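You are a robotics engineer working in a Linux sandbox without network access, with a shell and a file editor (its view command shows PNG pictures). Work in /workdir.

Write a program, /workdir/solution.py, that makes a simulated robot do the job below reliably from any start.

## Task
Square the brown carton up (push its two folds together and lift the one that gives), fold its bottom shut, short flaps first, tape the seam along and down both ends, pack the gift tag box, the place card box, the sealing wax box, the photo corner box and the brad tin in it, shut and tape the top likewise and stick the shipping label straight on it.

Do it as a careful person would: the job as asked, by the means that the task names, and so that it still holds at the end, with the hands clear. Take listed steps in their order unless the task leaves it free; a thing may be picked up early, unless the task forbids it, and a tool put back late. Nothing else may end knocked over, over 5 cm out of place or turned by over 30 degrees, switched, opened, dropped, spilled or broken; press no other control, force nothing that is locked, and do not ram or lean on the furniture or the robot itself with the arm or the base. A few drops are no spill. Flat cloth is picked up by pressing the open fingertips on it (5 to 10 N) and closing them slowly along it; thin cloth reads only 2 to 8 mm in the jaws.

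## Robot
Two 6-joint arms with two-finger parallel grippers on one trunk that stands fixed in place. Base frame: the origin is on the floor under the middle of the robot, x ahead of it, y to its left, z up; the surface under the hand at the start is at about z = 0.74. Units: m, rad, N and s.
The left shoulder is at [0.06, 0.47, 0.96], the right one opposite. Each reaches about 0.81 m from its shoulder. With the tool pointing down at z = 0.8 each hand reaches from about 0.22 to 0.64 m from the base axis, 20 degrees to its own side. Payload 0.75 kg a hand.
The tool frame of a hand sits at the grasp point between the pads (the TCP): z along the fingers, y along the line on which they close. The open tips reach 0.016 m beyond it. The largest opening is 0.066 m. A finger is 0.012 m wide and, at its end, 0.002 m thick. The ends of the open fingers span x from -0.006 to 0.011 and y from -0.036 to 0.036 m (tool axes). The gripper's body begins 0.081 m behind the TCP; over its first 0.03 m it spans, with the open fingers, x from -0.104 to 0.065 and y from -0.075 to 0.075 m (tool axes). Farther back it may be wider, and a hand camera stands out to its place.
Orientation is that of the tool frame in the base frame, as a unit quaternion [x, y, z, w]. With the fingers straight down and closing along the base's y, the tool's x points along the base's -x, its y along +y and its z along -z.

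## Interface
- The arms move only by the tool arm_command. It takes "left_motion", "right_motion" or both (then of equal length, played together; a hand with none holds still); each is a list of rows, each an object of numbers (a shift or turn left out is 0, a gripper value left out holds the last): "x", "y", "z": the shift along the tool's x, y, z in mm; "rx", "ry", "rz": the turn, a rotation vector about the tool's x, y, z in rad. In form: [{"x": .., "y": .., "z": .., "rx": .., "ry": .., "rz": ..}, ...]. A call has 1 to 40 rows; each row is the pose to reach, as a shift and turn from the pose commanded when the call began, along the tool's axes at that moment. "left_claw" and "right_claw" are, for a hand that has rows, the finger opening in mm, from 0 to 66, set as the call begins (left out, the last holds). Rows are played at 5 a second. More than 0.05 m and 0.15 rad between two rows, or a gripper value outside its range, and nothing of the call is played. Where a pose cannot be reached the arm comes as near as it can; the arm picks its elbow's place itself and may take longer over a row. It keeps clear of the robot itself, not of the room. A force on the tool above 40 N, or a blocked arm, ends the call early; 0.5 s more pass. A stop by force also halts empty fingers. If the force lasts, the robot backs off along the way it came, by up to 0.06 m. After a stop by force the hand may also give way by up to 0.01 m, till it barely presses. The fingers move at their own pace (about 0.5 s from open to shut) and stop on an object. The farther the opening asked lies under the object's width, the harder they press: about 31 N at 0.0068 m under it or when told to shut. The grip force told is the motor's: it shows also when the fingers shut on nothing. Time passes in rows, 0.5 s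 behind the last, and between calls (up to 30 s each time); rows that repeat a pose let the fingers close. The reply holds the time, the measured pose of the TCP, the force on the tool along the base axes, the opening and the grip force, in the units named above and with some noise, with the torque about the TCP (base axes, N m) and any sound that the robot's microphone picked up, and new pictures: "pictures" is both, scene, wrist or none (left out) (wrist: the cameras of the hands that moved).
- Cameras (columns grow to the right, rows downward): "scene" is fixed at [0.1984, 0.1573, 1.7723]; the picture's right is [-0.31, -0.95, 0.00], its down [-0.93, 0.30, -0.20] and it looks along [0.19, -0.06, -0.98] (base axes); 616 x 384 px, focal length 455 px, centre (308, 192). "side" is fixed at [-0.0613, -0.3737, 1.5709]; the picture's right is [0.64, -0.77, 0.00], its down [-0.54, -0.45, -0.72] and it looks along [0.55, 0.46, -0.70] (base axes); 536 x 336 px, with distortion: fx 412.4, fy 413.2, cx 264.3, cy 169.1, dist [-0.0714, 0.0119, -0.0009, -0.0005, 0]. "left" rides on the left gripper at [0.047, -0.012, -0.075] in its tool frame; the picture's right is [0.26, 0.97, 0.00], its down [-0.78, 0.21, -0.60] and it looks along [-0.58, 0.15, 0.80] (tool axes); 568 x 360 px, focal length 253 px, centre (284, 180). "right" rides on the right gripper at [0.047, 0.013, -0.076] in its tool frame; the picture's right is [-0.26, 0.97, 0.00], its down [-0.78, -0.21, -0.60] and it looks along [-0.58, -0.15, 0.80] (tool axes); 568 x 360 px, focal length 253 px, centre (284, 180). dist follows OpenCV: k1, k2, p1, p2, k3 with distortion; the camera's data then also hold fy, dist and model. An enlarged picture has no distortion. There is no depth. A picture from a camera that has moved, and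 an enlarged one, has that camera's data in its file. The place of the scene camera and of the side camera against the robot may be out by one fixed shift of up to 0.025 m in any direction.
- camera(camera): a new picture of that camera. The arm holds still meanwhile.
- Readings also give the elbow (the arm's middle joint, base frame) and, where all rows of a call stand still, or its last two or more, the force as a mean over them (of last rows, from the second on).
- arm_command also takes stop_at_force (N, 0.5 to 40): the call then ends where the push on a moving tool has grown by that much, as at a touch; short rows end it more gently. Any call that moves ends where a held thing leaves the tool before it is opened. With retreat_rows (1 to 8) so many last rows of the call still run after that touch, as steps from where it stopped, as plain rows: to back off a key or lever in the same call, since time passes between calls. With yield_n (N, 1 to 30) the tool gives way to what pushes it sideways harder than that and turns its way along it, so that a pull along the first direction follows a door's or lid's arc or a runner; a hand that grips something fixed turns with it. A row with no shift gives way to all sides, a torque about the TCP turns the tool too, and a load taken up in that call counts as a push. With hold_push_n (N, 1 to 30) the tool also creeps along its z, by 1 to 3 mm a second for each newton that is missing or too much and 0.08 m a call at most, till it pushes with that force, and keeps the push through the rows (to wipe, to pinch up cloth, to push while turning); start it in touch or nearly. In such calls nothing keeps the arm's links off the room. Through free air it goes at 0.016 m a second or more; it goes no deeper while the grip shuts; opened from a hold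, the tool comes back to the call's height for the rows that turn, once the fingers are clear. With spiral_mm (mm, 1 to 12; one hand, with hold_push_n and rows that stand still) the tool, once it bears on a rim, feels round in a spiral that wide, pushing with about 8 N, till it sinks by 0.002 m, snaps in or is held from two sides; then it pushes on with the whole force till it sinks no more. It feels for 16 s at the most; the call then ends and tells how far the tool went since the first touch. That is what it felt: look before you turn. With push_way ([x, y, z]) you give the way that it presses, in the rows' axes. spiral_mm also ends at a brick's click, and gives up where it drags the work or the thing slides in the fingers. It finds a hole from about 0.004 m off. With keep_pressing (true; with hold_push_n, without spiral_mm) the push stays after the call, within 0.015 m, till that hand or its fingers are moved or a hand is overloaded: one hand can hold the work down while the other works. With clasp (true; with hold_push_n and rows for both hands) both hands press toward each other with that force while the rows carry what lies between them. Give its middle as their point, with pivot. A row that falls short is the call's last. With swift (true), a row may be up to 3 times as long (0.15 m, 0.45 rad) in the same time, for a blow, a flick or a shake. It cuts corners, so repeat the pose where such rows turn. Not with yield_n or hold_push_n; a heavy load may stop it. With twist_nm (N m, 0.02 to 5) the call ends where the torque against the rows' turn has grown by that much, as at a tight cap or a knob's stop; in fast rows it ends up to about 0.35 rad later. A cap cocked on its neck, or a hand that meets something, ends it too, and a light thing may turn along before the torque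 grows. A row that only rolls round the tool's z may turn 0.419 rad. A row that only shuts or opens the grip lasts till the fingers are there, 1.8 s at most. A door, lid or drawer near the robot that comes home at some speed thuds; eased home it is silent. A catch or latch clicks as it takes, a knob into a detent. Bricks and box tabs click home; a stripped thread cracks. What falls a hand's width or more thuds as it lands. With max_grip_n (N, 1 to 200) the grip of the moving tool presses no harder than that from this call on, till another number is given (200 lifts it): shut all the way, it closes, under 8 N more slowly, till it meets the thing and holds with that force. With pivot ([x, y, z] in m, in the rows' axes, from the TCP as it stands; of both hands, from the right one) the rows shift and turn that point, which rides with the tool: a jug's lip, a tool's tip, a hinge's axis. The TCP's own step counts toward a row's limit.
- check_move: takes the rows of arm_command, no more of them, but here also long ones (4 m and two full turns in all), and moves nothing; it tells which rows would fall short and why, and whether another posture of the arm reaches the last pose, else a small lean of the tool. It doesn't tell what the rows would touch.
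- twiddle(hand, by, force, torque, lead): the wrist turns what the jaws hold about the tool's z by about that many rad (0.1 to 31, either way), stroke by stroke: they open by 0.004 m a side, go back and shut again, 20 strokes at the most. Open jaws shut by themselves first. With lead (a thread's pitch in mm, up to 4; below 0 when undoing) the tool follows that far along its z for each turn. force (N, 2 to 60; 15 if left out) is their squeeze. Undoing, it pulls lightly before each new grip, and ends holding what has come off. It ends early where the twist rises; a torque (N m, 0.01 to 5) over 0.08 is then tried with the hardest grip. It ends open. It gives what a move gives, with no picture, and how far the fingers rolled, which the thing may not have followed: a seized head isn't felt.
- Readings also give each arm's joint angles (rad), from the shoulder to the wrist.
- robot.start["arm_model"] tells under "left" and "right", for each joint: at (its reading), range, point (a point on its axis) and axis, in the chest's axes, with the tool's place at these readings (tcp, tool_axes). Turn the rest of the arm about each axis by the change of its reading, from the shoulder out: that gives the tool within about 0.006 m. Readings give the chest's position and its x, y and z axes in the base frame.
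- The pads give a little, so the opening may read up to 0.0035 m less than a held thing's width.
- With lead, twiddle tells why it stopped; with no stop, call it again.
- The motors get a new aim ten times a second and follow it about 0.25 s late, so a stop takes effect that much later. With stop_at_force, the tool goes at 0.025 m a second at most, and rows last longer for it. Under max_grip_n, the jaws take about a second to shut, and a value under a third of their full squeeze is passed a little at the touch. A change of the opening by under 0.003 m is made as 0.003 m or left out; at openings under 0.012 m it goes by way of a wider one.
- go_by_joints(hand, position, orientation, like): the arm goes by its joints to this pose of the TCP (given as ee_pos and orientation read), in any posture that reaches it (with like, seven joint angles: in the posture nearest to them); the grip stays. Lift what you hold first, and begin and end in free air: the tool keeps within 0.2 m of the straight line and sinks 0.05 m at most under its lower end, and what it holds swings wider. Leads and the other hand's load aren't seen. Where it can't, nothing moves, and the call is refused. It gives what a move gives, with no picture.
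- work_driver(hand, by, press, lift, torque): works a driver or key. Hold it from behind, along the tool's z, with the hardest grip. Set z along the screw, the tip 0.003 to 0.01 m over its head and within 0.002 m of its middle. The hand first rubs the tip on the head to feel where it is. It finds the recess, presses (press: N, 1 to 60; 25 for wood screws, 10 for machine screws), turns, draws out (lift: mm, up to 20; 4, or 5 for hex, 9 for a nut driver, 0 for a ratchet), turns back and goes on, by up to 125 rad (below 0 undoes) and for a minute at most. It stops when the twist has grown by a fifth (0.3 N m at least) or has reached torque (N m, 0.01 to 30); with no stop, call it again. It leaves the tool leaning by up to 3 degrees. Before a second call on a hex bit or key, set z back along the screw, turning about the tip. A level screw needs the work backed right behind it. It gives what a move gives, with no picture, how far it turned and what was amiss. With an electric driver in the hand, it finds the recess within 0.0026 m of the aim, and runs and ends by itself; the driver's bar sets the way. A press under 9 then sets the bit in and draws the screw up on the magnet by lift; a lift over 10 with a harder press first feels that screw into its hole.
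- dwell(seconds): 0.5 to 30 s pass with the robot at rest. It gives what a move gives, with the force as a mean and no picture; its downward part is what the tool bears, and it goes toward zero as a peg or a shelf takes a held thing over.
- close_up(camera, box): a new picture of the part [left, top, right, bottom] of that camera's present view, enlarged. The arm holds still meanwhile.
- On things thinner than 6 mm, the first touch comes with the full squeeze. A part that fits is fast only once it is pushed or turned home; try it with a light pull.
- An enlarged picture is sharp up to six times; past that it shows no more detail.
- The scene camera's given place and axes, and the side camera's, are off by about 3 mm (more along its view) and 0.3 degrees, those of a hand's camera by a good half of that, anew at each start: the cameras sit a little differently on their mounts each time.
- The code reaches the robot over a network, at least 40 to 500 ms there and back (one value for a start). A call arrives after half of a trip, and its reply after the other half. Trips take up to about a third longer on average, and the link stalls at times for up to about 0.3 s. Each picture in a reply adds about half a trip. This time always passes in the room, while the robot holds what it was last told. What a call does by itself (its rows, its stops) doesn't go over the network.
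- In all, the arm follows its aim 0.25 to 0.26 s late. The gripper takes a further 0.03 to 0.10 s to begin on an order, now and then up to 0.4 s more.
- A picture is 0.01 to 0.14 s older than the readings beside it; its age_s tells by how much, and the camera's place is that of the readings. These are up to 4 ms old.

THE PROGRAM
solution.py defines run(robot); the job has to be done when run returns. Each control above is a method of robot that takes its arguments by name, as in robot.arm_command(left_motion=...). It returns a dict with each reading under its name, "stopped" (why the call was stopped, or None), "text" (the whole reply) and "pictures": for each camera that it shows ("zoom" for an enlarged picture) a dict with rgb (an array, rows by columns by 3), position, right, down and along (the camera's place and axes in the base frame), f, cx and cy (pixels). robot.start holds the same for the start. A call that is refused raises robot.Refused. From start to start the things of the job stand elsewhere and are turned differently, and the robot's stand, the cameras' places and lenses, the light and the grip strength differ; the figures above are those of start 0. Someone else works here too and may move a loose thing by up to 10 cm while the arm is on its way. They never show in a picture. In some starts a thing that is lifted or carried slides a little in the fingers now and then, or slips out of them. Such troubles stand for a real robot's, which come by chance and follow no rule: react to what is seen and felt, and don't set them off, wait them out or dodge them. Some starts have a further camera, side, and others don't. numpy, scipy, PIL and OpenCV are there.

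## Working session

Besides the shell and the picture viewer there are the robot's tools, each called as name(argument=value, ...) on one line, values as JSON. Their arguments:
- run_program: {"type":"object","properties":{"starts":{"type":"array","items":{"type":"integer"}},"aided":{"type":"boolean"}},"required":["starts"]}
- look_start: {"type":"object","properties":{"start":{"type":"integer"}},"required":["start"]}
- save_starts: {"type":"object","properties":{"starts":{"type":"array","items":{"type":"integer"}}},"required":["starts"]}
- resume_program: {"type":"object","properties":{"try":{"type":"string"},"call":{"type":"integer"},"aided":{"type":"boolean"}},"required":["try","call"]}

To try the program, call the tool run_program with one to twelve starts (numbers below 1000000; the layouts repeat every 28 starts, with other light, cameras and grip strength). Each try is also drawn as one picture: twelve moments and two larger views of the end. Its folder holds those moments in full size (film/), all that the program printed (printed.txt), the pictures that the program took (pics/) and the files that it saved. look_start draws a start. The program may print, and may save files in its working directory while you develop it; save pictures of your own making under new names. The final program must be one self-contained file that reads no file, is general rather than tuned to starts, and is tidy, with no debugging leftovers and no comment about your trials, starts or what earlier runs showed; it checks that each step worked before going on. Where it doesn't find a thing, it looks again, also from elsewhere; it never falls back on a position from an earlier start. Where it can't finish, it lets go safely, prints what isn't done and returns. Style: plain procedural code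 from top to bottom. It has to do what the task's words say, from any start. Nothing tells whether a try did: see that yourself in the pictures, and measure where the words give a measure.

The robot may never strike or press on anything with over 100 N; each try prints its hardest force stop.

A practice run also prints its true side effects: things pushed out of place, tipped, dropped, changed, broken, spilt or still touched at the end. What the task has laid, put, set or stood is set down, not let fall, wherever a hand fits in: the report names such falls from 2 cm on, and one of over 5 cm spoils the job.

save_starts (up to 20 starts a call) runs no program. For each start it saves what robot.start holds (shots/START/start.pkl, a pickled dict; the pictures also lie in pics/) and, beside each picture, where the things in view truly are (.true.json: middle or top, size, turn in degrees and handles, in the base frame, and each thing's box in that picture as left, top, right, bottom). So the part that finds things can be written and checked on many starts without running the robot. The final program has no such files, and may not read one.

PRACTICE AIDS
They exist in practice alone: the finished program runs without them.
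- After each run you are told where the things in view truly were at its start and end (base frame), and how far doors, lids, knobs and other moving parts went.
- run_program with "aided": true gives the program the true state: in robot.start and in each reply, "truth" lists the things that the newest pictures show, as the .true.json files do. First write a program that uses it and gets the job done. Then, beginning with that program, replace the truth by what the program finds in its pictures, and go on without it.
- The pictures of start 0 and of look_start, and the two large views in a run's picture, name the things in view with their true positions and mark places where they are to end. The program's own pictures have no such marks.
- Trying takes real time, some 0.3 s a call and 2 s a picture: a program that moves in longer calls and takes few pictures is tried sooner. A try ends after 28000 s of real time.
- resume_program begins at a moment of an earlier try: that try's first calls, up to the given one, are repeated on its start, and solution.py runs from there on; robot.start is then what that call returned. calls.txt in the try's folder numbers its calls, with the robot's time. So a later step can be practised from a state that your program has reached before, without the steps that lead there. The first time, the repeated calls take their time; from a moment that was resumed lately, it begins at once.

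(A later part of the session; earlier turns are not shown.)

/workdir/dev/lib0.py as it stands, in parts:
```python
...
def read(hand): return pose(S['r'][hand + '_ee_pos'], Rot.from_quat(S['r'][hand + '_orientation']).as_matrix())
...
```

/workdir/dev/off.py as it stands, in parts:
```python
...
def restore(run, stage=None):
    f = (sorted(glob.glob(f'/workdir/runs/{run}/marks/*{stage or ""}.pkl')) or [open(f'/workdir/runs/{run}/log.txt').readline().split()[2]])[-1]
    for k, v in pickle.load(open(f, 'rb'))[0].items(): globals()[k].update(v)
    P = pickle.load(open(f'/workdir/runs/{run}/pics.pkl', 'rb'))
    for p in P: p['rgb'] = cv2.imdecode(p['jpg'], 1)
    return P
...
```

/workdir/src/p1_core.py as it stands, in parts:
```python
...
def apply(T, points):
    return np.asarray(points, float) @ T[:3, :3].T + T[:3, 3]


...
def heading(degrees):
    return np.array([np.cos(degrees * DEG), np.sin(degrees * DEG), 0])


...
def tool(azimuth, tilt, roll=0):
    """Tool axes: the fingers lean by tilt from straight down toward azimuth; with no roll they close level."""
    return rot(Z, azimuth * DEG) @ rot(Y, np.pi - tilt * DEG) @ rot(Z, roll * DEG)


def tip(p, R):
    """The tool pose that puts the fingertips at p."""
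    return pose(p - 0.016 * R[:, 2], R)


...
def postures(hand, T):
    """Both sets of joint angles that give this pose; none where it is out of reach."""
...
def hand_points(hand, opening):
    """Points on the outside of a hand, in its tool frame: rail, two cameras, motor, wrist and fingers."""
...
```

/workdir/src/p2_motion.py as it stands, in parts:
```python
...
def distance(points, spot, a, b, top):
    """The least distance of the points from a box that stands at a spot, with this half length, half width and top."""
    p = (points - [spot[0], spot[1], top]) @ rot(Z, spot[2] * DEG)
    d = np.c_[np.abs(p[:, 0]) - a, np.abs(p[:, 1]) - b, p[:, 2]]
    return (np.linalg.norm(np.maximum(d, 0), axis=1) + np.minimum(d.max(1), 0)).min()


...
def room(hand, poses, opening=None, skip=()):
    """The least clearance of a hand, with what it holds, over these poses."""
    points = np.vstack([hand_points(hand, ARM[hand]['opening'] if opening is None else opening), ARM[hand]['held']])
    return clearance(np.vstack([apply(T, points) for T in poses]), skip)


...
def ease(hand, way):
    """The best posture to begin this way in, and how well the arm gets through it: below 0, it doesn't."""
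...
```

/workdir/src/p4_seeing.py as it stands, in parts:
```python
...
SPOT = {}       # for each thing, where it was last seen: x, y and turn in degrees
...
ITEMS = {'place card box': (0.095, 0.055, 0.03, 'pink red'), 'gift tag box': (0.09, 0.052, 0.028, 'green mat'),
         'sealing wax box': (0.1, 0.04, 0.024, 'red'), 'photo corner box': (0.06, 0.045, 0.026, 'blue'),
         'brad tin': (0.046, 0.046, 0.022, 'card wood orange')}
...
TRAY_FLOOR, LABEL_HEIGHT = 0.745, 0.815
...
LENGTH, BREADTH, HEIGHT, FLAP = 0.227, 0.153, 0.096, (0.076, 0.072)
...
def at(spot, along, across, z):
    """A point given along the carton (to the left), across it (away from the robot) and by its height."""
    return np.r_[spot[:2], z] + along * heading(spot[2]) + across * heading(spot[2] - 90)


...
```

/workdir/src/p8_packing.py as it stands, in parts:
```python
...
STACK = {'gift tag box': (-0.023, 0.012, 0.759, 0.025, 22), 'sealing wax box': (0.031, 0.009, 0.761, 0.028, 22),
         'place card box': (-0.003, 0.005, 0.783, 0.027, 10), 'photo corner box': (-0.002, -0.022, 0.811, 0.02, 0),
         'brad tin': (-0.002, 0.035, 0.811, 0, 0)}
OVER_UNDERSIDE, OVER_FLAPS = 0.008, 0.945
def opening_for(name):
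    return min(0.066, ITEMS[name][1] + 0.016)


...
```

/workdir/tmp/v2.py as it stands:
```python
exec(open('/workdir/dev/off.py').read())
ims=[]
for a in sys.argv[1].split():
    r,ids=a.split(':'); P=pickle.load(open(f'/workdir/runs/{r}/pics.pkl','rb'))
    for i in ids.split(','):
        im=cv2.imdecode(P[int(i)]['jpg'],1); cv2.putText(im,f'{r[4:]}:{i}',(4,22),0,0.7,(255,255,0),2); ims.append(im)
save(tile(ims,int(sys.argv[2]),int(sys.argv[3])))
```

```bash
cd /workdir && cat src/p1_core.py; cat dev/dbg.py
```

```text
"""Square a carton up, tape its bottom, pack it, tape its top and label it, with two arms."""
import cv2
import numpy as np
from scipy import ndimage
from scipy.optimize import minimize
from scipy.spatial.transform import Rotation


class Failed(Exception):
    """A step could not be done as planned."""


# ------------------------------------------------------------------ geometry

X, Y, Z = np.eye(3)
DEG = np.pi / 180
TABLE = 0.74


def unit(v):
    return np.asarray(v, float) / np.linalg.norm(v)


def rot(axis, angle):
    """The turn about a unit axis."""
    x, y, z = axis
    K = np.array([[0, -z, y], [z, 0, -x], [-y, x, 0]])
    return np.eye(3) + np.sin(angle) * K + (1 - np.cos(angle)) * K @ K


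def turn_by(v):
    return Rotation.from_rotvec(v).as_matrix()


def turn_of(R):
    return Rotation.from_matrix(R).as_rotvec()


def frame(z, x):
    """Axes with this z, and with x as near as can be to the given one."""
    z = unit(z)
    x = unit(x - z * (z @ x))
    return np.c_[x, np.cross(z, x), z]


def pose(p, R=np.eye(3)):
    T = np.eye(4)
    T[:3, :3], T[:3, 3] = R, p
    return T


def inverse(T):
    return pose(-T[:3, :3].T @ T[:3, 3], T[:3, :3].T)


def apply(T, points):
    return np.asarray(points, float) @ T[:3, :3].T + T[:3, 3]


def shifted(T, d):
    return pose(T[:3, 3] + d, T[:3, :3])


def between(A, B, t):
    return pose(A[:3, 3] + t * (B[:3, 3] - A[:3, 3]), A[:3, :3] @ turn_by(t * turn_of(A[:3, :3].T @ B[:3, :3])))


def gap(A, B):
    """Distance and angle between two poses."""
    return np.linalg.norm(B[:3, 3] - A[:3, 3]), np.arccos(np.clip((np.sum(A[:3, :3] * B[:3, :3]) - 1) / 2, -1, 1))


def heading(degrees):
    return np.array([np.cos(degrees * DEG), np.sin(degrees * DEG), 0])


def bearing(v):
    return np.arctan2(v[1], v[0]) / DEG


def wrap(value, period):
    return (value + period / 2) % period - period / 2


def placed(spot, z=0.0):
    """The frame of a thing that stands at spot = (x, y, turn in degrees)."""
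    return pose([spot[0], spot[1], z], rot(Z, spot[2] * DEG))


def tool(azimuth, tilt, roll=0):
    """Tool axes: the fingers lean by tilt from straight down toward azimuth; with no roll they close level."""
    return rot(Z, azimuth * DEG) @ rot(Y, np.pi - tilt * DEG) @ rot(Z, roll * DEG)


def tip(p, R):
    """The tool pose that puts the fingertips at p."""
    return pose(p - 0.016 * R[:, 2], R)


def touch(p, R):
    """The tool pose that puts the shut fingertips over p, with their lowest corner at its height."""
    return tip(p - (corners((-0.004, 0.008), (-0.002, 0.002), (0,)) @ R[2]).min() * Z, R)


def corners(x, y, z):
    return np.array([[a, b, c] for a in x for b in y for c in z], float)


def shell(x, y, z, step=0.02):
    """Points all over the faces of a box."""
    grid = corners(*[np.linspace(a, b, int(np.ceil((b - a) / step)) + 1) for a, b in (x, y, z)])
    return grid[np.isin(grid[:, 0], x) | np.isin(grid[:, 1], y) | np.isin(grid[:, 2], z)]


# ------------------------------------------------------------------ kinematics

SIDE = {'left': 1, 'right': -1}
SHOULDER = {hand: np.array([0.06, 0.47 * side, 0.96]) for hand, side in SIDE.items()}
UPPER, FORE, HAND, UPRIGHT = 0.3058, 0.3, 0.1998, 1.3748
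LIMITS = np.array([[-3.054, 3.054], [-1.815, 1.221], [0.035, 3.106], [-3.054, 3.054], [-1.832, 2.199], [-3.054, 3.054]])
FLANGE = rot(Y, np.pi / 2)
MOUNT = {hand: np.eye(4) for hand in SIDE}      # how each arm truly stands against its drawing


def links(hand, q):
    """A point on each joint's axis, the axes, and the tool's pose, as the robot itself reckons them."""
    m, shoulder = -SIDE[hand], SHOULDER[hand]
    A = rot(Z, m * q[0])
    elbow = shoulder + A @ rot(Y, q[1] - UPRIGHT)[:, 0] * UPPER
    B = A @ rot(Y, q[1] + q[2] - np.pi / 2)
    wrist = elbow + B[:, 0] * FORE
    C = B @ rot(X, m * q[3]) @ rot(Y, q[4])
    R = C @ rot(X, m * q[5]) @ FLANGE
    points = np.array([shoulder, shoulder, elbow, wrist, wrist, wrist])
    axes = np.array([m * Z, A[:, 1], A[:, 1], m * B[:, 0], C[:, 1], m * C[:, 0]])
    return points, axes, pose(wrist + R[:, 2] * HAND, R)


def nominal(hand, q):
    return links(hand, q)[2]


def forward(hand, q):
    return MOUNT[hand] @ nominal(hand, q)


def wrist_of(T):
    return T[:3, 3] - T[:3, 2] * HAND


def postures(hand, T):
    """Both sets of joint angles that give this pose; none where it is out of reach."""
    m, T = -SIDE[hand], inverse(MOUNT[hand]) @ T
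    d = wrist_of(T) - SHOULDER[hand]
    r = np.linalg.norm(d)
    if not 0.05 < r < UPPER + FORE - 0.001:
        return []
    yaw, rise = np.arctan2(d[1], d[0]), np.arcsin(d[2] / r)
    lift = UPRIGHT - rise - np.arccos((UPPER ** 2 + r * r - FORE ** 2) / (2 * UPPER * r))
    bend = np.pi / 2 - rise + np.arccos((FORE ** 2 + r * r - UPPER ** 2) / (2 * FORE * r)) - lift
    M = (rot(Z, yaw) @ rot(Y, lift + bend - np.pi / 2)).T @ T[:3, :3] @ FLANGE.T
    pitch = np.arccos(np.clip(M[0, 0], -1, 1))
    return [np.array([m * yaw, lift, bend, m * np.arctan2(s * M[1, 0], -s * M[2, 0]), s * pitch,
                      m * np.arctan2(s * M[0, 1], s * M[0, 2])]) for s in (1, -1)]


def nearest(hand, T, near):
    """The joint angles for this pose that follow on from near."""
    found = postures(hand, T)
    if not found:
        raise Failed(f'the {hand} hand cannot reach {np.round(T[:3, 3], 2)}')
    for q in found:
        q[[3, 5]] = near[[3, 5]] + wrap(q - near, 2 * np.pi)[[3, 5]]
    return min(found, key=lambda q: np.abs(q - near).sum())


def slack(q):
    """How far the joints are from their ends."""
    return min((q - LIMITS[:, 0]).min(), (LIMITS[:, 1] - q).min())


def hand_points(hand, opening):
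    """Points on the outside of a hand, in its tool frame: rail, two cameras, motor, wrist and fingers."""
    y = -0.012 * SIDE[hand]
    parts = [shell((-0.022, 0.022), (-0.075, 0.075), (-0.1, -0.072), 0.03),
             shell((0.036, 0.062), (y - 0.018, y + 0.018), (-0.09, -0.066), 0.04),
             shell((-0.098, -0.065), (-0.022, 0.022), (-0.135, -0.098), 0.04),
             shell((-0.122, -0.098), (-0.022, 0.022), (-0.135, -0.115), 0.05),
             shell((-0.07, 0.036), (-0.03, 0.03), (-0.15, -0.113), 0.04),
             shell((-0.035, 0.035), (-0.035, 0.035), (-0.235, -0.15), 0.04)]
    for z in (0.016, 0.004, -0.012, -0.03, -0.046, -0.06):
        t = min(1, (0.016 - z) / 0.062)
        outer = opening / 2 + 0.002 + 0.023 * t
        parts.append(corners((-0.004 - 0.023 * t, 0.008 + 0.019 * t), (-outer, outer), (z,)))
    return np.vstack(parts)


# ================================================================== development overlay
import pickle, os, glob, time, traceback, json
from PIL import Image
np.set_printoptions(precision=3, suppress=True, linewidth=220, legacy='1.25')
DEV = dict(calls=0, truth={}, pics=[], shows=[], t0=time.time(), stage='')
_call, _take, _fit_carton, _find, _play, _hop = call, take, fit_carton, find, play, hop
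def clock(): return STATE['readings'].get('clock', 0)
def log(*a):
    with open('log.txt', 'a') as f: print('%4.0f' % clock(), *a, file=f)
    if str(a[0]) in ('FAILED', 'DONE'): print(*a)
def call(control, **k):
    DEV['calls'] += 1
    try: r = _call(control, **k)
    except STATE['robot'].Refused as e:
        DEV['calls'] -= 1; log('REFUSED', control, k.get('hand'), str(e)[:150], np.round(joints(k.get('hand', 'right')), 2), np.round(k.get('like', []), 2)); raise
    for t in r.get('truth') or []: DEV['truth'][t['name']] = dict(t, when=DEV['calls'])
    if r.get('stopped'): log('STOP', control, r['stopped'][:75], *[f"{h[0]} {np.round(apply(actual(h), FINGERTIP) * 1000).astype(int)} F{np.round(r[h + '_wrist_force']).astype(int)}" for h in SIDE])
    elif 'short by' in r.get('text', ''): log('SHORT', [s for s in r['text'].split('\n') if 'short by' in s][0][:110])
    for s in r.get('text', '').split('\n'):
        if s.startswith('heard'): log(s[:70])
    return r
def take(name, box=None):
    p = _take(name, box); p['n'] = len(DEV['pics']); DEV['last'] = p
    DEV['pics'].append(dict({k: v for k, v in p.items() if k != 'rgb'}, jpg=cv2.imencode('.webp', p['rgb'], [cv2.IMWRITE_WEBP_QUALITY, 98])[1], stage=DEV['stage'], clock=clock(), tools={h: actual(h) for h in SIDE}, spots=dict(SPOT)))
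    return p
def show(p, parts, text):
    im = p['rgb'].copy()
    if parts:
        L = paint(p, parts); im[cv2.dilate(L, np.ones((2, 2), np.uint8)) != cv2.erode(L, np.ones((2, 2), np.uint8))] = (255, 0, 255)
    cv2.putText(im, f"{p.get('n')} t{clock():.0f} {text}", (4, 22), 0, 0.7, (255, 255, 0), 2)
    DEV['shows'].append(1); Image.fromarray(im).save('show_%03d.jpg' % len(DEV['shows']), quality=88)
def fresh(name):
    t = DEV['truth'].get(name); return t if t and t['when'] >= DEV['calls'] - 1 else None
def flaps():
    return {n.split()[2][0] + n.split()[3][0]: round(t['now']) for n, t in DEV['truth'].items() if n.endswith(('flap', 'left wall')) and fresh(n) and abs(t.get('now', 0)) > 3}
def fit_carton(pictures, stance, guess, reach, swing):
    x, m, tot = _fit_carton(pictures, stance, guess, reach, swing); t = fresh('brown carton')
    log('carton', pictures[0]['n'], stance, np.round(x[:2] * 1000).astype(int), np.round(x[2], 1), np.round(x[3:]).astype(int), 'm%.2f' % m, 'd', np.round((x - guess)[:2] * 1000).astype(int), flaps() or '')
    show(pictures[0], carton_parts(stance, x), stance); return x, m, tot
def find(name, picture, guess, reach=0.0, swing=0):
    s, m = _find(name, picture, guess, reach, swing)
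    if reach < 0.1 or m < 0.45 or DEV['stage'] != 'look_round' or name in ITEMS:
        if DEV['stage'] != 'look_round' or m < 0.45 or name in ('tape gun', 'label', 'tray'):
            log(name, picture['camera'], picture['n'], np.round(s[:2] * 1000).astype(int), np.round(s[2], 1), 'm%.2f' % m)
            show(picture, [(k, apply(placed(s), q)) for k, q in shape_of(name)[0]], name)
    return s, m
def play(paths, hold=0, **o):
    _play(paths, hold, **o)
    with open('moves.txt', 'a') as f:
        for h in paths: print('%6.1f' % clock(), DEV['calls'], h[0], np.round(apply(aim(h), FINGERTIP) * 1000).astype(int), 'err', np.round((apply(actual(h), FINGERTIP) - apply(aim(h), FINGERTIP)) * 1000, 1), 'push', np.round(ARM[h]['push'][1], 0), 'F', np.round(STATE['readings'][h + '_wrist_force']), 'w%.1f' % (width(h) * 1000), file=f)
def true_gun():
    t = DEV['truth'].get('blue tape gun')
    if not t or t['when'] < DEV['calls'] - 3: return None
    T = inverse(actual('right')); c, h = [apply(T, p) for p in (t['centre'], t['handles'][0])]
    f = lambda x: np.r_[apply(gripped(x), [0.1405, 0.0505, 0]) - c, apply(gripped(x), [0.235, 0.033, 0]) - h]
    from scipy.optimize import least_squares
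    return least_squares(f, np.zeros(4)).x
_see_grip, _contrast = see_grip, contrast
def grip_log(tag):
    x = true_gun(); T = actual('right'); c = SPOT['carton']; F = inverse(pose(on_top(c, 0, 0, 0), rot(Z, c[2] * DEG)))
    log(tag, 'F%.0f' % STATE['readings']['right_grip_force'], 'seat', np.round(GUN['seat'], 1), 'w%.1f' % (width('right') * 1000), 'roller', np.round(apply(F, (T @ gripped(GUN['seat']))[:3, 3]) * 1000).astype(int), *([] if x is None else ['true', np.round(x, 1), np.round(apply(F, (T @ gripped(x))[:3, 3]) * 1000).astype(int)]))
    return x
def see_grip():
    r = _see_grip(); x = grip_log('grip %d' % (len(DEV['pics']) - 2)); p = DEV['last']; show(p, gun_parts(p, actual('right') @ gripped(GUN['seat'])), 'gun')
    if x is not None: DEV['pics'][-2].update(truth=x, width=width('right'))
    return r
_fit_gun = fit_gun
def fit_gun(pictures, rest, guess, reach):
    r = _fit_gun(pictures, rest, guess, reach); log('fit_gun', [p['n'] for p in pictures], rest, int(r[0]), np.round(r[1] * [1000, 1000, 1]).astype(int)); return r
_nudge = nudge
def nudge(hand, start, move, name): log('NUDGE', name, np.round(start * 1000).astype(int), np.round(move * 1000).astype(int)); _nudge(hand, start, move, name)
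_plan_gun_move, _plan_raising = plan_gun_move, plan_raising
def plan_gun_move(t): r = _plan_gun_move(t); log('SLIDE', GUN['rest'], 'tip' * t, np.round(r[1], 2), np.round(SPOT['tape gun'] * [1000, 1000, 1]).astype(int), np.round(r[2] * [1000, 1000, 1]).astype(int)); return r
def plan_raising(spot, grip):
    r = _plan_raising(spot, grip)
    if apart(spot, GUN['place']) > 0.06 or r[1] < 0: log('SLIDE raising %.2f' % r[1], np.round(spot * [1000, 1000, 1]).astype(int))
    return r
def watch():
    if DEV['truth']: show(look_at(apply(actual('right') @ gripped(GUN['seat']), GUN_BODY), 0.02), None, 'watch')
    grip_log('watch')
def contrast(p, places):
    c = _contrast(p, places); v = (np.linalg.norm(c, axis=1) > 0.045) & (c[:, 2] > -0.33) if p['camera'] == 'scene' else c[:, 1] < -0.13; log('taped', p['camera'], p['n'], v.mean(1))
    show(p, [(1, np.array([on_top(SPOT['carton'], a, c, u) for a, u in (places[0], places[-1]) for c in (-0.024, 0.024)]))], 'tape %s' % v.mean(1)); return c
def peek(points, text='', margin=0.03): show(look_at(np.atleast_2d(points), margin), None, text)
_settle = settle
def settle(*h):
    _settle(*h)
    if DEV['stage'] == 'stick_label' and len(ARM['right']['held']):
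        p = look_at(around(label_place(SPOT['carton']), 0.09, 0.93), 0); DEV['pics'][-1].update(hover=STATE['pinch'], label=fresh('shipping label')); show(p, None, 'hover'); log('hover', p['n'], STATE['pinch'])
_fit = fit
def fit(name, pictures, guess, reach, swing):
    r = _fit(name, pictures, guess, reach, swing)
    if swing == 180:
        DEV.setdefault('fits', []).append('%s %d/%.2f' % (REST[name][-4:], r[2], r[1]))
        if REST[name] == 'on its end': log('fits', name[:5], [p['n'] for p in pictures], *DEV.pop('fits'))
    return r
_search_thing = search_thing
def search_thing(name):
    _search_thing(name); t = DEV['truth'].get(name); log('FOUND', name, REST[name], np.round(SPOT[name] * [1000, 1000, 1]).astype(int), *([np.round(np.array(t['centre']) * 1000).astype(int), t['yaw']] if t else []))
    show(DEV['last'], [(1, apply(placed(SPOT[name]), shape_of(name)[0][0][1]))], 'FOUND ' + REST[name])
KEEP = ['REST', 'STATE', 'ARM', 'BLOCKS', 'CAMERA', 'MOUNT', 'SPOT', 'PLACE'] + [n for n in ('GUN', 'PACKED') if n in globals()]
def mark(name):
    robot = STATE.pop('robot'); os.makedirs('marks', exist_ok=True)
    for c in CAMERA.values():
        if 'whole' in c: c['whole'].pop('shares', None)
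    STATE['readings'].pop('pictures', None)
    pickle.dump(({k: globals()[k] for k in KEEP}, DEV['calls']), open(f'marks/{clock():07.1f}_{name}.pkl', 'wb')); STATE['robot'] = robot
    log('MARK', name, 'call', DEV['calls'], 'real %.0f' % (time.time() - DEV['t0']))
def attempt(step):
    try: step()
    except Exception as why:
        log('FAILED', DEV['stage'], step.__name__, type(why).__name__, str(why)[:80], [f'{f.name}:{f.lineno}' for f in traceback.extract_tb(why.__traceback__)][1:]); return str(why)
def run(robot):
    begin(robot); first = 0; names = [s.__name__ for s, _ in STEPS]; names = [n + (str(names[:i].count(n) + 1) if n in names[:i] else '') for i, n in enumerate(names)]
    if robot.start.get('clock', 1) > 0:
        fs = [f for f in glob.glob('/workdir/runs/1*/marks/*.pkl') if abs(float(os.path.basename(f)[:7]) - robot.start['clock']) < 6 and f.split('/')[3] >= '113']
        f = min(fs, key=lambda f: sum(np.abs(np.subtract(pickle.load(open(f, 'rb'))[0]['STATE']['readings'][k], robot.start[k])).sum() * w for k, w in (('left_joint angles', 100), ('right_joint angles', 100), ('clock', 0.2))) + 0.05 * pickle.load(open(f, 'rb'))[1])
        saved, DEV['calls'] = pickle.load(open(f, 'rb')); RESUME = (0, os.path.basename(f)[8:-4])
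        for k, v in saved.items(): globals()[k].update(v)
        STATE['robot'] = robot; GUN.setdefault('tries', 0); STATE.setdefault('doubts', []); STATE['readings'].update(robot.start); first = names.index(RESUME[1]) if RESUME[1] in names else int(saved['STATE'].get('next', 4)); log('resumed', f, robot.start.get('clock'))
    try:
        if 'experiment' in globals(): return experiment()
        for (step, _), name in zip(STEPS[first:], names[first:]):
            DEV['stage'] = name
            if name == UNTIL or UNTIL.isdigit() and names.index(name) >= first + int(UNTIL): break
            if name != 'calibrate': mark(name)
            for _ in range(6):
                if not attempt(step): break
                for _ in range(3):
                    if not attempt(let_go): break
            else: return
            if step.__name__ == 'calibrate': log('offsets', *[np.round(ARM[h]['offset'] / DEG, 1) for h in SIDE], 'mat', STATE['mat'])
        else: DEV['stage'] = 'end'; STATE['next'] = len(STEPS)
        mark(DEV['stage'])
        log('DONE', STATE['doubts'])
    finally:
        pickle.dump(DEV['pics'], open('pics.pkl', 'wb'))
```

```bash
cd /workdir && awk '/MARK pack/{f=1} f' runs/166_start138/log.txt | cut -c1-200 | head -22; echo ------; awk '/MARK pack/{f=1} f' runs/166_start140/log.txt | cut -c1-200 | head -40; echo -----;  awk '/MARK pack/{f=1} f' runs/166_start131/log.txt | cut -c1-170 | head -32
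```

```text
 641 MARK pack call 396 real 460
 641 gift tag box scene 96 [526 434] -3.0 m0.66
 641 gift tag box scene 97 [526 435] -4.5 m0.69
 647 carton 98 upright [404 150] 88.2 [92  1  2 -1  2] m0.84 d [1 0] 
 657 carton 99 upright [404 108] 90.5 [92  6  0 -2  2] m0.96 d [2 0] 
 661 gift tag box left 100 [526 434] -4.0 m0.78
 667 carton 101 upright [403 109] 91.0 [92 -1  1 -1  1] m0.96 d [-1  1] 
 670 carton 102 upright [405 109] 90.5 [92  1 15 -2  1] m0.49 d [2 0] 
 684 sealing wax box scene 103 [391 437] 2.0 m0.61
 684 sealing wax box scene 104 [391 437] 2.2 m0.68
 688 sealing wax box left 105 [391 438] 2.2 m0.68
 702 carton 106 upright [401 108] 90.5 [92 -2  0  0  2] m0.80 d [-3 -1] 
 702 fits seali [107] l up 636/0.42 down 0/0.00 side 0/0.00  end 0/0.00
 710 fits seali [109, 108] l up 3905/0.64 down -1358/-0.30 side -848/-0.34  end -1629/-0.59
 710 FOUND sealing wax box label up [ 389  438 -358]
 715 sealing wax box left 110 [387 438] -358.0 m0.69
 731 carton 111 upright [402 109] 90.2 [92 -2  0  0  2] m0.80 d [0 0] 
 731 fits seali [112] l up 654/0.44 down 0/0.00 side 0/0.00  end 0/0.00
 739 fits seali [114, 113] l up 3835/0.64 down -1328/-0.29 side -866/-0.34  end -1604/-0.55
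 739 FOUND sealing wax box label up [ 392  437 -177]
 744 sealing wax box left 115 [391 437] -178.0 m0.69
 752 REFUSED go_by_joints left it found no way there; nothing moved [ 0.24 -0.16  2.73  0.4  -0.53 -0.16] [ 0.15  0.13  0.    2.1   0.21  0.58 -1.6 ]
------
 788 MARK pack call 444 real 522
 788 gift tag box scene 100 [531 411] -5.2 m0.74
 788 gift tag box scene 101 [531 411] -6.8 m0.77
 796 carton 102 upright [400  49] 89.0 [92 -1  3  0  0] m0.61 d [-1  0] 
 813 carton 103 upright [390  95] 86.4 [92 -2  2 -1  0] m0.93 d [ 0 -1] 
 817 gift tag box left 104 [531 410] -5.8 m0.78
 824 carton 105 upright [392  94] 86.4 [92  0  1 -1  0] m0.93 d [ 2 -1] 
 828 carton 106 upright [391  94] 85.4 [92  0  0  1  0] m0.35 d [-1  0] 
 843 sealing wax box scene 107 [396 420] -0.8 m0.68
 843 sealing wax box scene 108 [396 420] -0.5 m0.76
 848 sealing wax box left 109 [395 420] -0.8 m0.69
 865 carton 110 upright [391  95] 86.1 [93 -1  3  0  0] m0.81 d [0 1] 
 865 fits seali [111] l up 964/0.57 down 0/0.00 side 0/0.00  end 0/0.00
 873 fits seali [113, 112] l up 4815/0.68 down -1805/-0.32 side -1353/-0.37  end -1094/-0.39
 873 FOUND sealing wax box label up [ 398  420 -362]
 880 sealing wax box left 114 [396 420] -361.0 m0.71
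 896 carton 115 upright [391  94] 85.9 [93 -1  1  1  1] m0.82 d [ 0 -1] 
 896 fits seali [116] l up 954/0.57 down 0/0.00 side 0/0.00  end 0/0.00
 905 fits seali [118, 117] l up 4870/0.67 down -1814/-0.32 side -1372/-0.38  end -1093/-0.39
 905 FOUND sealing wax box label up [ 399  420 -360]
 911 sealing wax box left 119 [398 420] -360.0 m0.72
 927 carton 120 upright [391  95] 86.1 [93 -1  3  0  0] m0.81 d [0 1] 
 927 fits seali [121] l up 955/0.57 down 0/0.00 side 0/0.00  end 0/0.00
 936 fits seali [123, 122] l up 4817/0.67 down -1794/-0.31 side -1358/-0.38  end -1097/-0.39
 936 FOUND sealing wax box label up [ 398  421 -360]
 942 sealing wax box left 124 [395 421] -360.5 m0.69
 956 carton 125 upright [391  95] 86.1 [93 -1  3  0  0] m0.81 d [0 0] 
 956 fits seali [126] l up 950/0.56 down 0/0.00 side 0/0.00  end 0/0.00
 964 fits seali [128, 127] l up 4860/0.67 down -1816/-0.32 side -1358/-0.38  end -1091/-0.39
 964 FOUND sealing wax box label up [ 395  421 -361]
 970 sealing wax box left 129 [394 421] -362.0 m0.71
 986 carton 130 upright [392  94] 85.9 [93  0  3 -1  0] m0.81 d [ 1 -1] 
 986 fits seali [131] l up 947/0.56 down 0/0.00 side 0/0.00  end 0/0.00
 994 fits seali [133, 132] l up 4857/0.67 down -1814/-0.32 side -1359/-0.37  end -1088/-0.39
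 994 FOUND sealing wax box label up [ 398  419 -361]
1001 sealing wax box left 134 [396 419] -362.0 m0.72
1018 carton 135 upright [391  94] 86.4 [92 -1  2 -1  0] m0.81 d [-1  0] 
1018 fits seali [136] l up 955/0.57 down 0/0.00 side 0/0.00  end 0/0.00
1026 fits seali [138, 137] l up 4819/0.68 down -1793/-0.32 side -1346/-0.37  end -1098/-0.40
1026 FOUND sealing wax box label up [ 397  420 -361]
-----
 748 MARK pack call 434 real 511
 748 gift tag box scene 99 [617 289] -3.0 m0.77
 748 gift tag box scene 100 [617 289] -3.5 m0.75
 757 carton 101 upright [438 -85] 88.0 [92  0  2  1  0] m0.67 d [0 0] 
 773 carton 102 upright [428  21] 86.7 [92  0  2 -4  0] m0.90 d [2 1] 
 777 gift tag box left 103 [618 288] -2.2 m0.71
 786 carton 104 upright [428  20] 86.7 [92  0  3 -4  0] m0.90 d [ 0 -1] 
 790 carton 105 upright [428  21] 86.7 [92  0  3 -4  0] m0.34 d [0 0] 
 804 sealing wax box scene 106 [482 288] 2.8 m0.57
 804 sealing wax box scene 107 [482 289] 2.8 m0.73
 811 sealing wax box left 108 [482 289] 2.8 m0.72
 818 carton 109 upright [428  20] 86.7 [92  0  2 -4  0] m0.76 d [0 0] 
 821 carton 110 upright [428  21] 86.7 [92  0  3 -4  0] m0.37 d [0 0] 
 835 place card box scene 111 [617 199] 3.0 m0.72
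 835 place card box scene 112 [617 199] 2.8 m0.75
 842 place card box left 113 [618 198] 3.8 m0.75
 852 carton 114 upright [429  22] 86.7 [92  0  3 -4 -1] m0.70 d [1 1] 
 854 carton 115 upright [428  20] 86.7 [92 -1  3 -4  0] m0.32 d [-1 -1] 
 870 photo corner box scene 116 [507 198] -2.5 m0.65
 870 photo corner box scene 117 [507 199] -2.8 m0.74
 877 carton 118 upright [429  21] 86.4 [92  0  4 -4  0] m0.51 d [1 0] 
 891 carton 119 upright [404  27] 73.9 [94  0  0 -5  0] m0.62 d [5 0] 
 896 photo corner box left 120 [507 201] -3.5 m0.71
 902 carton 121 upright [404  26] 74.4 [93  0 -1 -5  0] m0.62 d [ 0 -1] 
 905 carton 122 upright [404  27] 74.4 [93  0  0 -6 -1] m0.34 d [1 1] 
 918 brad tin scene 123 [428 203] -29.8 m0.82
 918 brad tin scene 124 [428 202] -26.8 m0.79
 923 carton 125 upright [403  27] 74.4 [93  0  5 -6  0] m0.45 d [-1 -1] 
 937 carton 126 upright [428   9] 78.0 [92  0  3 -6  0] m0.66 d [ 1 -2] 
 943 brad tin left 127 [428 202] -29.5 m0.81
 952 carton 128 upright [428   9] 78.0 [92  0  4 -6  0] m0.65 d [0 0] 
 952 FAILED pack pack Failed the left hand cannot reach into the carton ['pack:2373', 'pack_one:2335', 'carry_over:2324']
```

```bash
cd /workdir && awk '$1>684 && $1<762' runs/166_start138/moves.txt | cut -c1-150; echo; awk '$1>843 && $1<866' runs/166_start140/moves.txt | cut -c1-150; grep -n "ITEMS =" -A4 src/p4_seeing.py; ls runs/166_start138 | head; python3 tmp/v2.py "166_start138:105,106,108,110" 2 600
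```

```text
 688.1 428 l [391 437 833] err [-0.1  0.2 -0.9] push [0. 0. 0.] F [ 2. -0.  5.] w56.0
 690.1 430 l [391 437 753] err [-1.  -1.   0.7] push [0. 0. 0.] F [-6.  2.  8.] w56.0
 690.9 431 l [391 437 753] err [ 0.5  0.  -1.1] push [0. 0. 0.] F [-6. -1.  8.] w56.0
 692.3 432 l [391 437 753] err [ 2.5  0.1 -0.9] push [0. 0. 0.] F [-5.  2.  4.] w39.0
 693.7 433 l [391 437 808] err [ 2.   2.2 -1. ] push [0. 0. 0.] F [  6.  -2. -12.] w39.2
 695.9 435 l [391 438 757] err [-0.3  0.2  0.2] push [0. 0. 0.] F [-6. -0.  7.] w39.2
 698.1 436 l [391 438 757] err [ 1.1 -0.8 -0.3] push [0. 0. 0.] F [-6. -0.  3.] w56.0
 699.2 437 l [391 438 812] err [ 1.  -0.2 -0.3] push [0. 0. 0.] F [ 8. -3. -7.] w56.0
 707.7 442 l [370 440 970] err [0.7 0.1 0.2] push [0. 0. 0.] F [-10.   2.  -4.] w66.0
 715.4 447 l [389 438 833] err [-1.   0.2 -1. ] push [0. 0. 0.] F [ 1. -1.  5.] w56.0
 717.3 449 l [389 438 753] err [ 0.3 -1.2  1.7] push [0. 0. 0.] F [-6.  0.  8.] w56.0
 718.3 450 l [389 438 753] err [-0.6  0.7 -2.2] push [0. 0. 0.] F [-7.  3.  6.] w56.0
 719.1 451 l [389 438 753] err [1.7 0.4 2.2] push [0. 0. 0.] F [  3.   1. -12.] w56.0
 720.0 452 l [389 438 753] err [-1.4 -0.9 -2.1] push [0. 0. 0.] F [ 4. -1.  6.] w56.0
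 721.4 453 l [389 438 753] err [-0.8 -1.5 -1.8] push [0. 0. 0.] F [ 2. -1.  2.] w39.2
 722.6 454 l [389 438 808] err [-1.  -0.6 -2.7] push [0. 0. 0.] F [  7.   0. -10.] w39.2
 724.9 456 l [391 438 757] err [-0.2 -0.8  0.1] push [0. 0. 0.] F [-5.  1.  7.] w39.0
 727.1 457 l [391 438 757] err [ 1.9 -0.9  0.4] push [0. 0. 0.] F [-4.  2.  8.] w56.0
 728.2 458 l [391 438 812] err [1.2 0.8 2.2] push [0. 0. 0.] F [  8.  -2. -10.] w56.0
 736.7 463 l [372 440 970] err [ 0.3  0.6 -0.4] push [0. 0. 0.] F [-8.  0. -3.] w66.0
 744.4 468 l [392 437 833] err [0.2 0.8 0.2] push [0. 0. 0.] F [4. 2. 5.] w56.0
 746.4 470 l [392 437 753] err [ 0.6 -2.1 -0.2] push [0. 0. 0.] F [-6.  0.  8.] w56.0
 747.2 471 l [392 437 753] err [ 0.2  1.4 -0.9] push [0. 0. 0.] F [  5.  -1. -12.] w56.0
 748.0 472 l [392 437 753] err [-0.5  0.8 -0.3] push [0. 0. 0.] F [  5.  -2. -11.] w56.0
 749.4 473 l [392 437 753] err [-0.8  1.1  0.6] push [0. 0. 0.] F [ 6. -1. -0.] w39.0
 750.6 474 l [392 437 808] err [-1.4  0.6 -0.1] push [0. 0. 0.] F [  7.  -3. -10.] w39.0

 848.3 482 l [396 420 833] err [-0.1  0.7 -0.4] push [0. 0. 0.] F [-1.  2.  5.] w56.0
 850.8 484 l [396 420 753] err [ 1.4 -1.3  2.4] push [0. 0. 0.] F [-4.  2.  8.] w56.0
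 851.7 485 l [396 420 753] err [ 0.3 -0.2 -1.5] push [0. 0. 0.] F [ 4. -2.  6.] w56.0
 852.7 486 l [396 420 753] err [-1.4  2.5 -0. ] push [0. 0. 0.] F [  4.  -2. -13.] w56.0
 853.6 487 l [396 420 753] err [ 0.2 -0.2 -0.8] push [0. 0. 0.] F [-4.  2.  9.] w56.0
 855.2 488 l [396 420 753] err [ 1.6 -1.1 -0.5] push [0. 0. 0.] F [-2.  2.  5.] w39.0
 856.8 489 l [396 420 808] err [-1.4 -3.1 -1.7] push [0. 0. 0.] F [  7.   0. -12.] w39.0
 859.3 491 l [396 420 757] err [2.1 0.  2.3] push [0. 0. 0.] F [-4. -0.  6.] w39.0
 860.7 492 l [396 420 757] err [2.6 0.6 1.7] push [0. 0. 0.] F [-3.  1.  3.] w56.0
 861.9 493 l [396 420 812] err [-0.9  0.9  0.1] push [0. 0. 0.] F [ 7. -0. -9.] w56.0
9:ITEMS = {'place card box': (0.095, 0.055, 0.03, 'pink red'), 'gift tag box': (0.09, 0.052, 0.028, 'green mat'),
10-         'sealing wax box': (0.1, 0.04, 0.024, 'red'), 'photo corner box': (0.06, 0.045, 0.026, 'blue'),
11-         'brad tin': (0.046, 0.046, 0.022, 'card wood orange')}
12-# The ways that such a thing may come to rest, and how each one rests now. One that stands has its label toward its -y.
13-ITEM_RESTS = {'label up': np.eye(3), 'label down': rot(X, np.pi), 'on its side': rot(X, np.pi / 2),
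calls.txt
film
film.png
log.txt
marks
moves.txt
pics
pics.pkl
printed.txt
show_001.jpg
```

View /workdir/tmp/a.png

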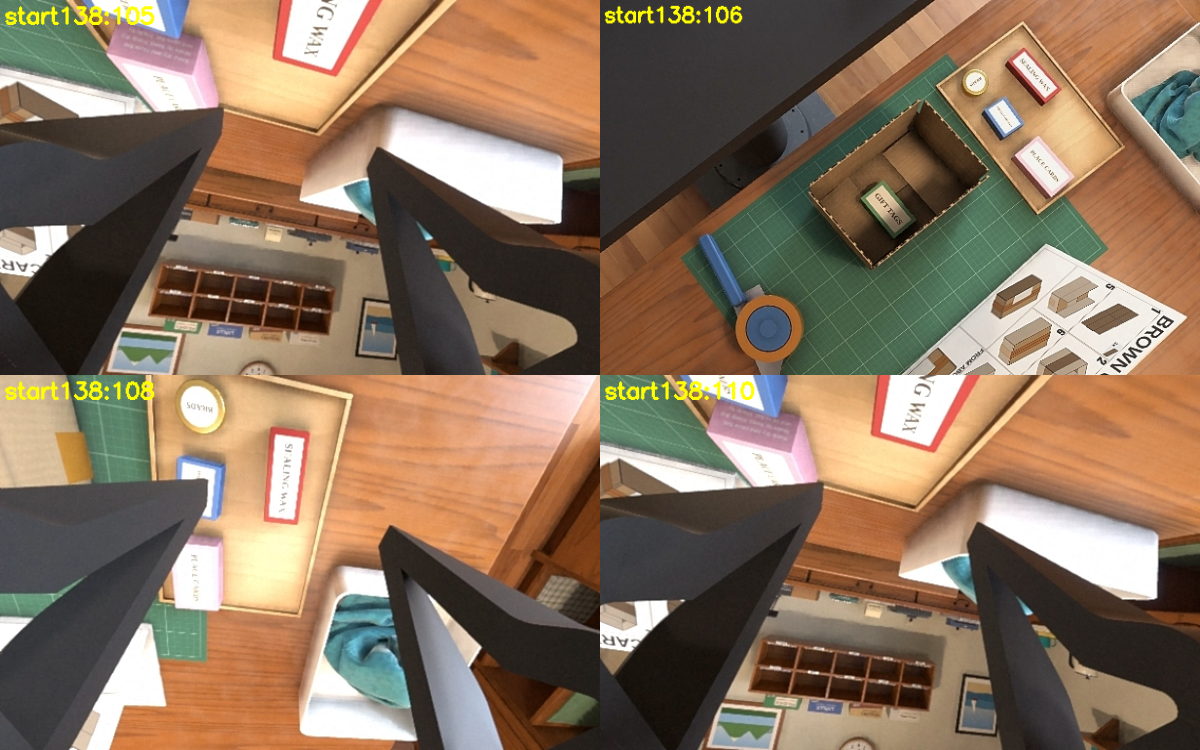

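```bash
cd /workdir && cat dev/off.py; cat > tmp/pk1.py <<'EOF'
exec(open('/workdir/dev/off.py').read())
for run in ('166_start138','166_start140'):
    restore(run,'pack')
    for name in STACK:
        off=STACK[name][3]
        print(run,name,np.round(SPOT[name],3))
        if name=='brad tin': continue
        for tilt in (0,6,10,14,18,22,26,30):
            spot=SPOT[name]; turn=sorted(spot[2]+np.array([0,-180,180]),key=abs)[0]
            way=[tip(np.r_[spot[:2], z + OVER_UNDERSIDE] + off * heading(turn), tool(turn, tilt)) for z in (TRAY_FLOOR + 0.08, TRAY_FLOOR, OVER_FLAPS)]
            e,q=ease('left',way)
            print('   ',tilt,'ease %.2f room %.3f'%(e,room('left',way,opening_for(name),(name,'tray','table'))),[np.round(postures('left',T)[0][[1,2,4]],2) for T in way])
EOF
python3 tmp/pk1.py | grep -A8 wax
```

```text
import sys, pickle, glob, time
from PIL import Image
for _f in sorted(glob.glob('/workdir/src/p*.py')): exec(compile(open(_f).read(), _f, 'exec'))
np.set_printoptions(precision=4, suppress=True, linewidth=200)
for h in SIDE: ARM[h] = dict(offset=np.zeros(6), q=HOME.copy(), way=np.zeros(6), bias=np.zeros(6), lag=LAG.copy(), seen=[], load=NO_FORCE, push=NO_FORCE, held=np.zeros((0, 3)), opening=0.066)
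DBG = False
def conv(name, shot, q=None):
    p = dict(camera=name, rgb=shot['rgb'], f=shot['f'], centre=np.array([shot['cx'], shot['cy']]) - 0.5, told=pose(shot['position'], frame(shot['along'], np.asarray(shot['right']))), joints=q)
    CAMERA.setdefault(name, dict(error=np.eye(4), balance=None)); p['pose'] = camera_pose(p); return p
def save(im, f='/workdir/tmp/a.png'): Image.fromarray(np.ascontiguousarray(im)).save(f)
def tile(ims, cols, w=380):
    ims = [cv2.resize(i, (w, int(w * 0.625)), interpolation=cv2.INTER_AREA) for i in ims]; ims += [ims[0] * 0] * (-len(ims) % cols)
    return np.vstack([np.hstack(ims[k:k + cols]) for k in range(0, len(ims), cols)])
def calib(run, views=None, verbose=True):
    CAMERA.clear()
    for h in SIDE: ARM[h]['offset'] = np.zeros(6); MOUNT[h] = np.eye(4)
    d = pickle.load(open(run + '/data.pkl', 'rb')); t = time.time()
    P = {k: conv('scene', d[k]) for k in ('scene', 'mat', 'gun', 'tray')}; CAMERA['scene']['whole'] = P['scene']
    V = [conv(h, s, q) for i, (h, q, s) in enumerate(d['views']) if views is None or i % 6 in views]
    balance_on_mat([P['mat']])
    for h in SIDE: balance_on_mat([v for v in V if v['camera'] == h])
    mat = find_mat(P['scene'])
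    for v in V + [P['mat']]: v['marks'] = grid_marks(v)
    R = {h: calibrate_arm(h, [v for v in V if v['camera'] == h], mat) for h in SIDE}
    grid = join_arms({h: R[h][0] for h in SIDE}); s = calibrate_scene(P['mat'], V, mat, grid)
    for p in P.values(): p['pose'] = camera_pose(p)
    if verbose:
        print(run[5:], 'L', np.round(ARM['left']['offset'] / DEG, 1), 'R', np.round(ARM['right']['offset'] / DEG, 1), 'grid', np.round(grid % 0.05 * 1000, 1), 'apart', np.round(wrap(R['left'][0] - R['right'][0], .05) * 1000), 'scene', np.round((P['mat']['pose'] - P['mat']['told'])[:3, 3] * 1000), round(s, 2), 'good', [int(R[h][1]) for h in SIDE], 't%.0f' % (time.time() - t))
    return d, P, V, grid
def rect(p, z, x0, x1, y0, y1, res=0.0005, grid=0.02):
    xs = np.arange(x1, x0, -res); ys = np.arange(y1, y0, -res)
    u = project(p, corners(xs, ys, (z,))).reshape(len(xs), len(ys), 2).astype(np.float32)
    im = cv2.remap(p['rgb'], u[..., 0], u[..., 1], cv2.INTER_CUBIC)
    for x in np.arange(np.ceil(x0 / grid) * grid, x1, grid) if grid else []:
        r = int(round((x1 - x) / res)); im[r:r + 1, ::5] = (255, 255, 0); cv2.putText(im, f'{x:.2f}', (0, r), 0, 0.35, (255, 255, 0))
    for y in np.arange(np.ceil(y0 / grid) * grid, y1, grid) if grid else []:
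        c = int(round((y1 - y) / res)); im[::5, c:c + 1] = (255, 255, 0); cv2.putText(im, f'{y:.2f}', (c, 10), 0, 0.3, (255, 255, 0))
    return im
def restore(run, stage=None):
    f = (sorted(glob.glob(f'/workdir/runs/{run}/marks/*{stage or ""}.pkl')) or [open(f'/workdir/runs/{run}/log.txt').readline().split()[2]])[-1]
    for k, v in pickle.load(open(f, 'rb'))[0].items(): globals()[k].update(v)
    P = pickle.load(open(f'/workdir/runs/{run}/pics.pkl', 'rb'))
    for p in P: p['rgb'] = cv2.imdecode(p['jpg'], 1)
    return P
def outline(p, parts, im=None, c=(255, 0, 255)):
    im = p['rgb'].copy() if im is None else im; L = paint(p, parts); im[cv2.dilate(L, np.ones((2, 2), np.uint8)) != cv2.erode(L, np.ones((2, 2), np.uint8))] = c; return im
166_start138 sealing wax box [0.391 0.438 2.   ]
    0 ease 0.25 room 0.030 [array([0.23, 2.03, 0.89]), array([0.43, 2.07, 0.65]), array([0.04, 1.83, 1.27])]
    6 ease 0.25 room 0.029 [array([0.17, 2.12, 0.75]), array([0.39, 2.16, 0.49]), array([-0.03,  1.92,  1.15])]
    10 ease 0.24 room 0.028 [array([0.14, 2.18, 0.66]), array([0.36, 2.22, 0.39]), array([-0.07,  1.98,  1.07])]
    14 ease 0.13 room 0.028 [array([0.11, 2.24, 0.56]), array([0.35, 2.28, 0.28]), array([-0.11,  2.04,  0.98])]
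    18 ease 0.02 room 0.027 [array([0.08, 2.29, 0.46]), array([0.33, 2.33, 0.18]), array([-0.15,  2.09,  0.9 ])]
    22 ease -0.07 room 0.026 [array([0.06, 2.35, 0.36]), array([0.33, 2.38, 0.08]), array([-0.19,  2.15,  0.81])]
    26 ease -0.06 room 0.025 [array([0.04, 2.4 , 0.26]), array([0.33, 2.43, 0.1 ]), array([-0.23,  2.21,  0.72])]
    30 ease -0.06 room 0.024 [array([0.03, 2.46, 0.17]), array([0.34, 2.48, 0.21]), array([-0.26,  2.27,  0.63])]
--
166_start140 sealing wax box [ 0.396  0.42  -0.75 ]
    0 ease 0.25 room 0.029 [array([0.26, 1.98, 0.91]), array([0.45, 2.02, 0.67]), array([0.08, 1.78, 1.29])]
    6 ease 0.25 room 0.028 [array([0.21, 2.07, 0.77]), array([0.41, 2.11, 0.52]), array([0.01, 1.87, 1.16])]
    10 ease 0.25 room 0.028 [array([0.17, 2.13, 0.67]), array([0.39, 2.17, 0.42]), array([-0.03,  1.93,  1.08])]
    14 ease 0.16 room 0.027 [array([0.14, 2.19, 0.58]), array([0.37, 2.23, 0.31]), array([-0.07,  1.99,  0.99])]
    18 ease 0.05 room 0.027 [array([0.11, 2.25, 0.48]), array([0.35, 2.29, 0.2 ]), array([-0.11,  2.05,  0.9 ])]
    22 ease -0.05 room 0.025 [array([0.09, 2.3 , 0.38]), array([0.35, 2.34, 0.1 ]), array([-0.15,  2.11,  0.81])]
    26 ease -0.07 room 0.023 [array([0.08, 2.36, 0.27]), array([0.35, 2.39, 0.08]), array([-0.19,  2.17,  0.72])]
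    30 ease -0.06 room 0.022 [array([0.06, 2.41, 0.18]), array([0.35, 2.44, 0.18]), array([-0.22,  2.23,  0.63])]
```

```bash
cd /workdir && grep -n "^STACK" -A3 src_bak_128/p8_packing.py; grep -n "^def at\b\|^def at(" -A6 src/*.py; grep -n "^LENGTH" src/*.py; cat > tmp/pk2.py <<'EOF'
exec(open('/workdir/dev/off.py').read())
restore('166_start138','pack')
spot=np.array([0.4,0.1,90.])
for name in list(STACK)[:3]:
    along, across, z, off, _ = STACK[name]
    for tilt in range(6,31,4):
        T=tip(at(spot, along, across + off, z + OVER_UNDERSIDE), tool(spot[2] - 90, tilt))
        P=apply(T,hand_points('left',ITEMS[name][1]+0.008))-[0.4,0.1,0]
        far=min(distance(P,(BREADTH/2,0,0),0.002,LENGTH/2,0.915),9); near=distance(P,(-BREADTH/2,0,0),0.002,LENGTH/2,0.915)
        cam=apply(T,[[-0.098,0,-0.098],[-0.122,0,-0.115],[-0.065,0,-0.098],[0.062,0,-0.066],[0.062,0,-0.09]])-[0.4,0.1,0]
        print(name,tilt,'far %.3f near %.3f'%(far,near),np.round(cam[:,[0,2]]*1000).astype(int).tolist())
EOF
python3 tmp/pk2.py
```

```text
7:STACK = {'gift tag box': (-0.023, 0.012, 0.758, 0.025, 18), 'sealing wax box': (0.031, 0.009, 0.76, 0.028, 18),
8-         'place card box': (-0.003, 0.005, 0.783, 0.027, 10), 'photo corner box': (-0.002, -0.022, 0.811, 0.02, 0),
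9-         'brad tin': (-0.002, 0.035, 0.811, 0, 0)}
10-OVER_UNDERSIDE, OVER_FLAPS = 0.008, 0.945
src/p4_seeing.py:328:def at(spot, along, across, z):
src/p4_seeing.py-329-    """A point given along the carton (to the left), across it (away from the robot) and by its height."""
src/p4_seeing.py-330-    return np.r_[spot[:2], z] + along * heading(spot[2]) + across * heading(spot[2] - 90)
src/p4_seeing.py-331-
src/p4_seeing.py-332-
src/p4_seeing.py-333-def expect_carton(stance, spot, flaps=None, wall=90):
src/p4_seeing.py-334-    """Note how the carton rests. Its flaps count from the right-hand wall's end on: long, short, long, short."""
src/p4_seeing.py:18:LENGTH, BREADTH, HEIGHT, FLAP = 0.227, 0.153, 0.096, (0.076, 0.072)
gift tag box 6 far 0.011 near 0.039 [[123, 891], [145, 910], [90, 887], [-33, 842], [-36, 866]]
gift tag box 10 far 0.003 near 0.032 [[114, 896], [134, 917], [81, 891], [-38, 837], [-42, 861]]
gift tag box 14 far 0.001 near 0.026 [[105, 901], [124, 924], [72, 893], [-43, 832], [-49, 855]]
gift tag box 18 far 0.011 near 0.020 [[95, 906], [113, 929], [64, 896], [-47, 826], [-55, 849]]
gift tag box 22 far 0.007 near 0.014 [[85, 909], [101, 934], [55, 897], [-51, 820], [-60, 842]]
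gift tag box 26 far -0.001 near 0.006 [[75, 912], [89, 938], [45, 898], [-55, 814], [-65, 835]]
gift tag box 30 far 0.010 near -0.002 [[65, 915], [77, 941], [36, 898], [-58, 807], [-70, 828]]
sealing wax box 6 far 0.011 near 0.039 [[123, 893], [145, 912], [90, 889], [-33, 844], [-36, 868]]
sealing wax box 10 far 0.003 near 0.032 [[114, 898], [134, 919], [81, 893], [-38, 839], [-42, 863]]
sealing wax box 14 far 0.001 near 0.026 [[105, 903], [124, 926], [72, 895], [-43, 834], [-49, 857]]
sealing wax box 18 far 0.011 near 0.020 [[95, 908], [113, 931], [64, 898], [-47, 828], [-55, 851]]
sealing wax box 22 far 0.007 near 0.014 [[85, 911], [101, 936], [55, 899], [-51, 822], [-60, 844]]
sealing wax box 26 far -0.001 near 0.006 [[75, 914], [89, 940], [45, 900], [-55, 816], [-65, 837]]
sealing wax box 30 far 0.010 near -0.002 [[65, 917], [77, 943], [36, 900], [-58, 809], [-70, 830]]
place card box 6 far 0.006 near 0.034 [[118, 915], [140, 934], [85, 911], [-38, 866], [-41, 890]]
place card box 10 far -0.000 near 0.027 [[109, 920], [129, 941], [76, 915], [-43, 861], [-47, 885]]
place card box 14 far 0.007 near 0.021 [[100, 925], [119, 948], [67, 917], [-48, 856], [-54, 879]]
place card box 18 far 0.017 near 0.015 [[90, 930], [108, 953], [59, 920], [-52, 850], [-60, 873]]
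place card box 22 far 0.018 near 0.009 [[80, 933], [96, 958], [50, 921], [-56, 844], [-65, 866]]
place card box 26 far 0.022 near 0.004 [[70, 936], [84, 962], [40, 922], [-60, 838], [-70, 859]]
place card box 30 far 0.028 near -0.000 [[60, 939], [72, 965], [31, 922], [-63, 831], [-75, 852]]
```

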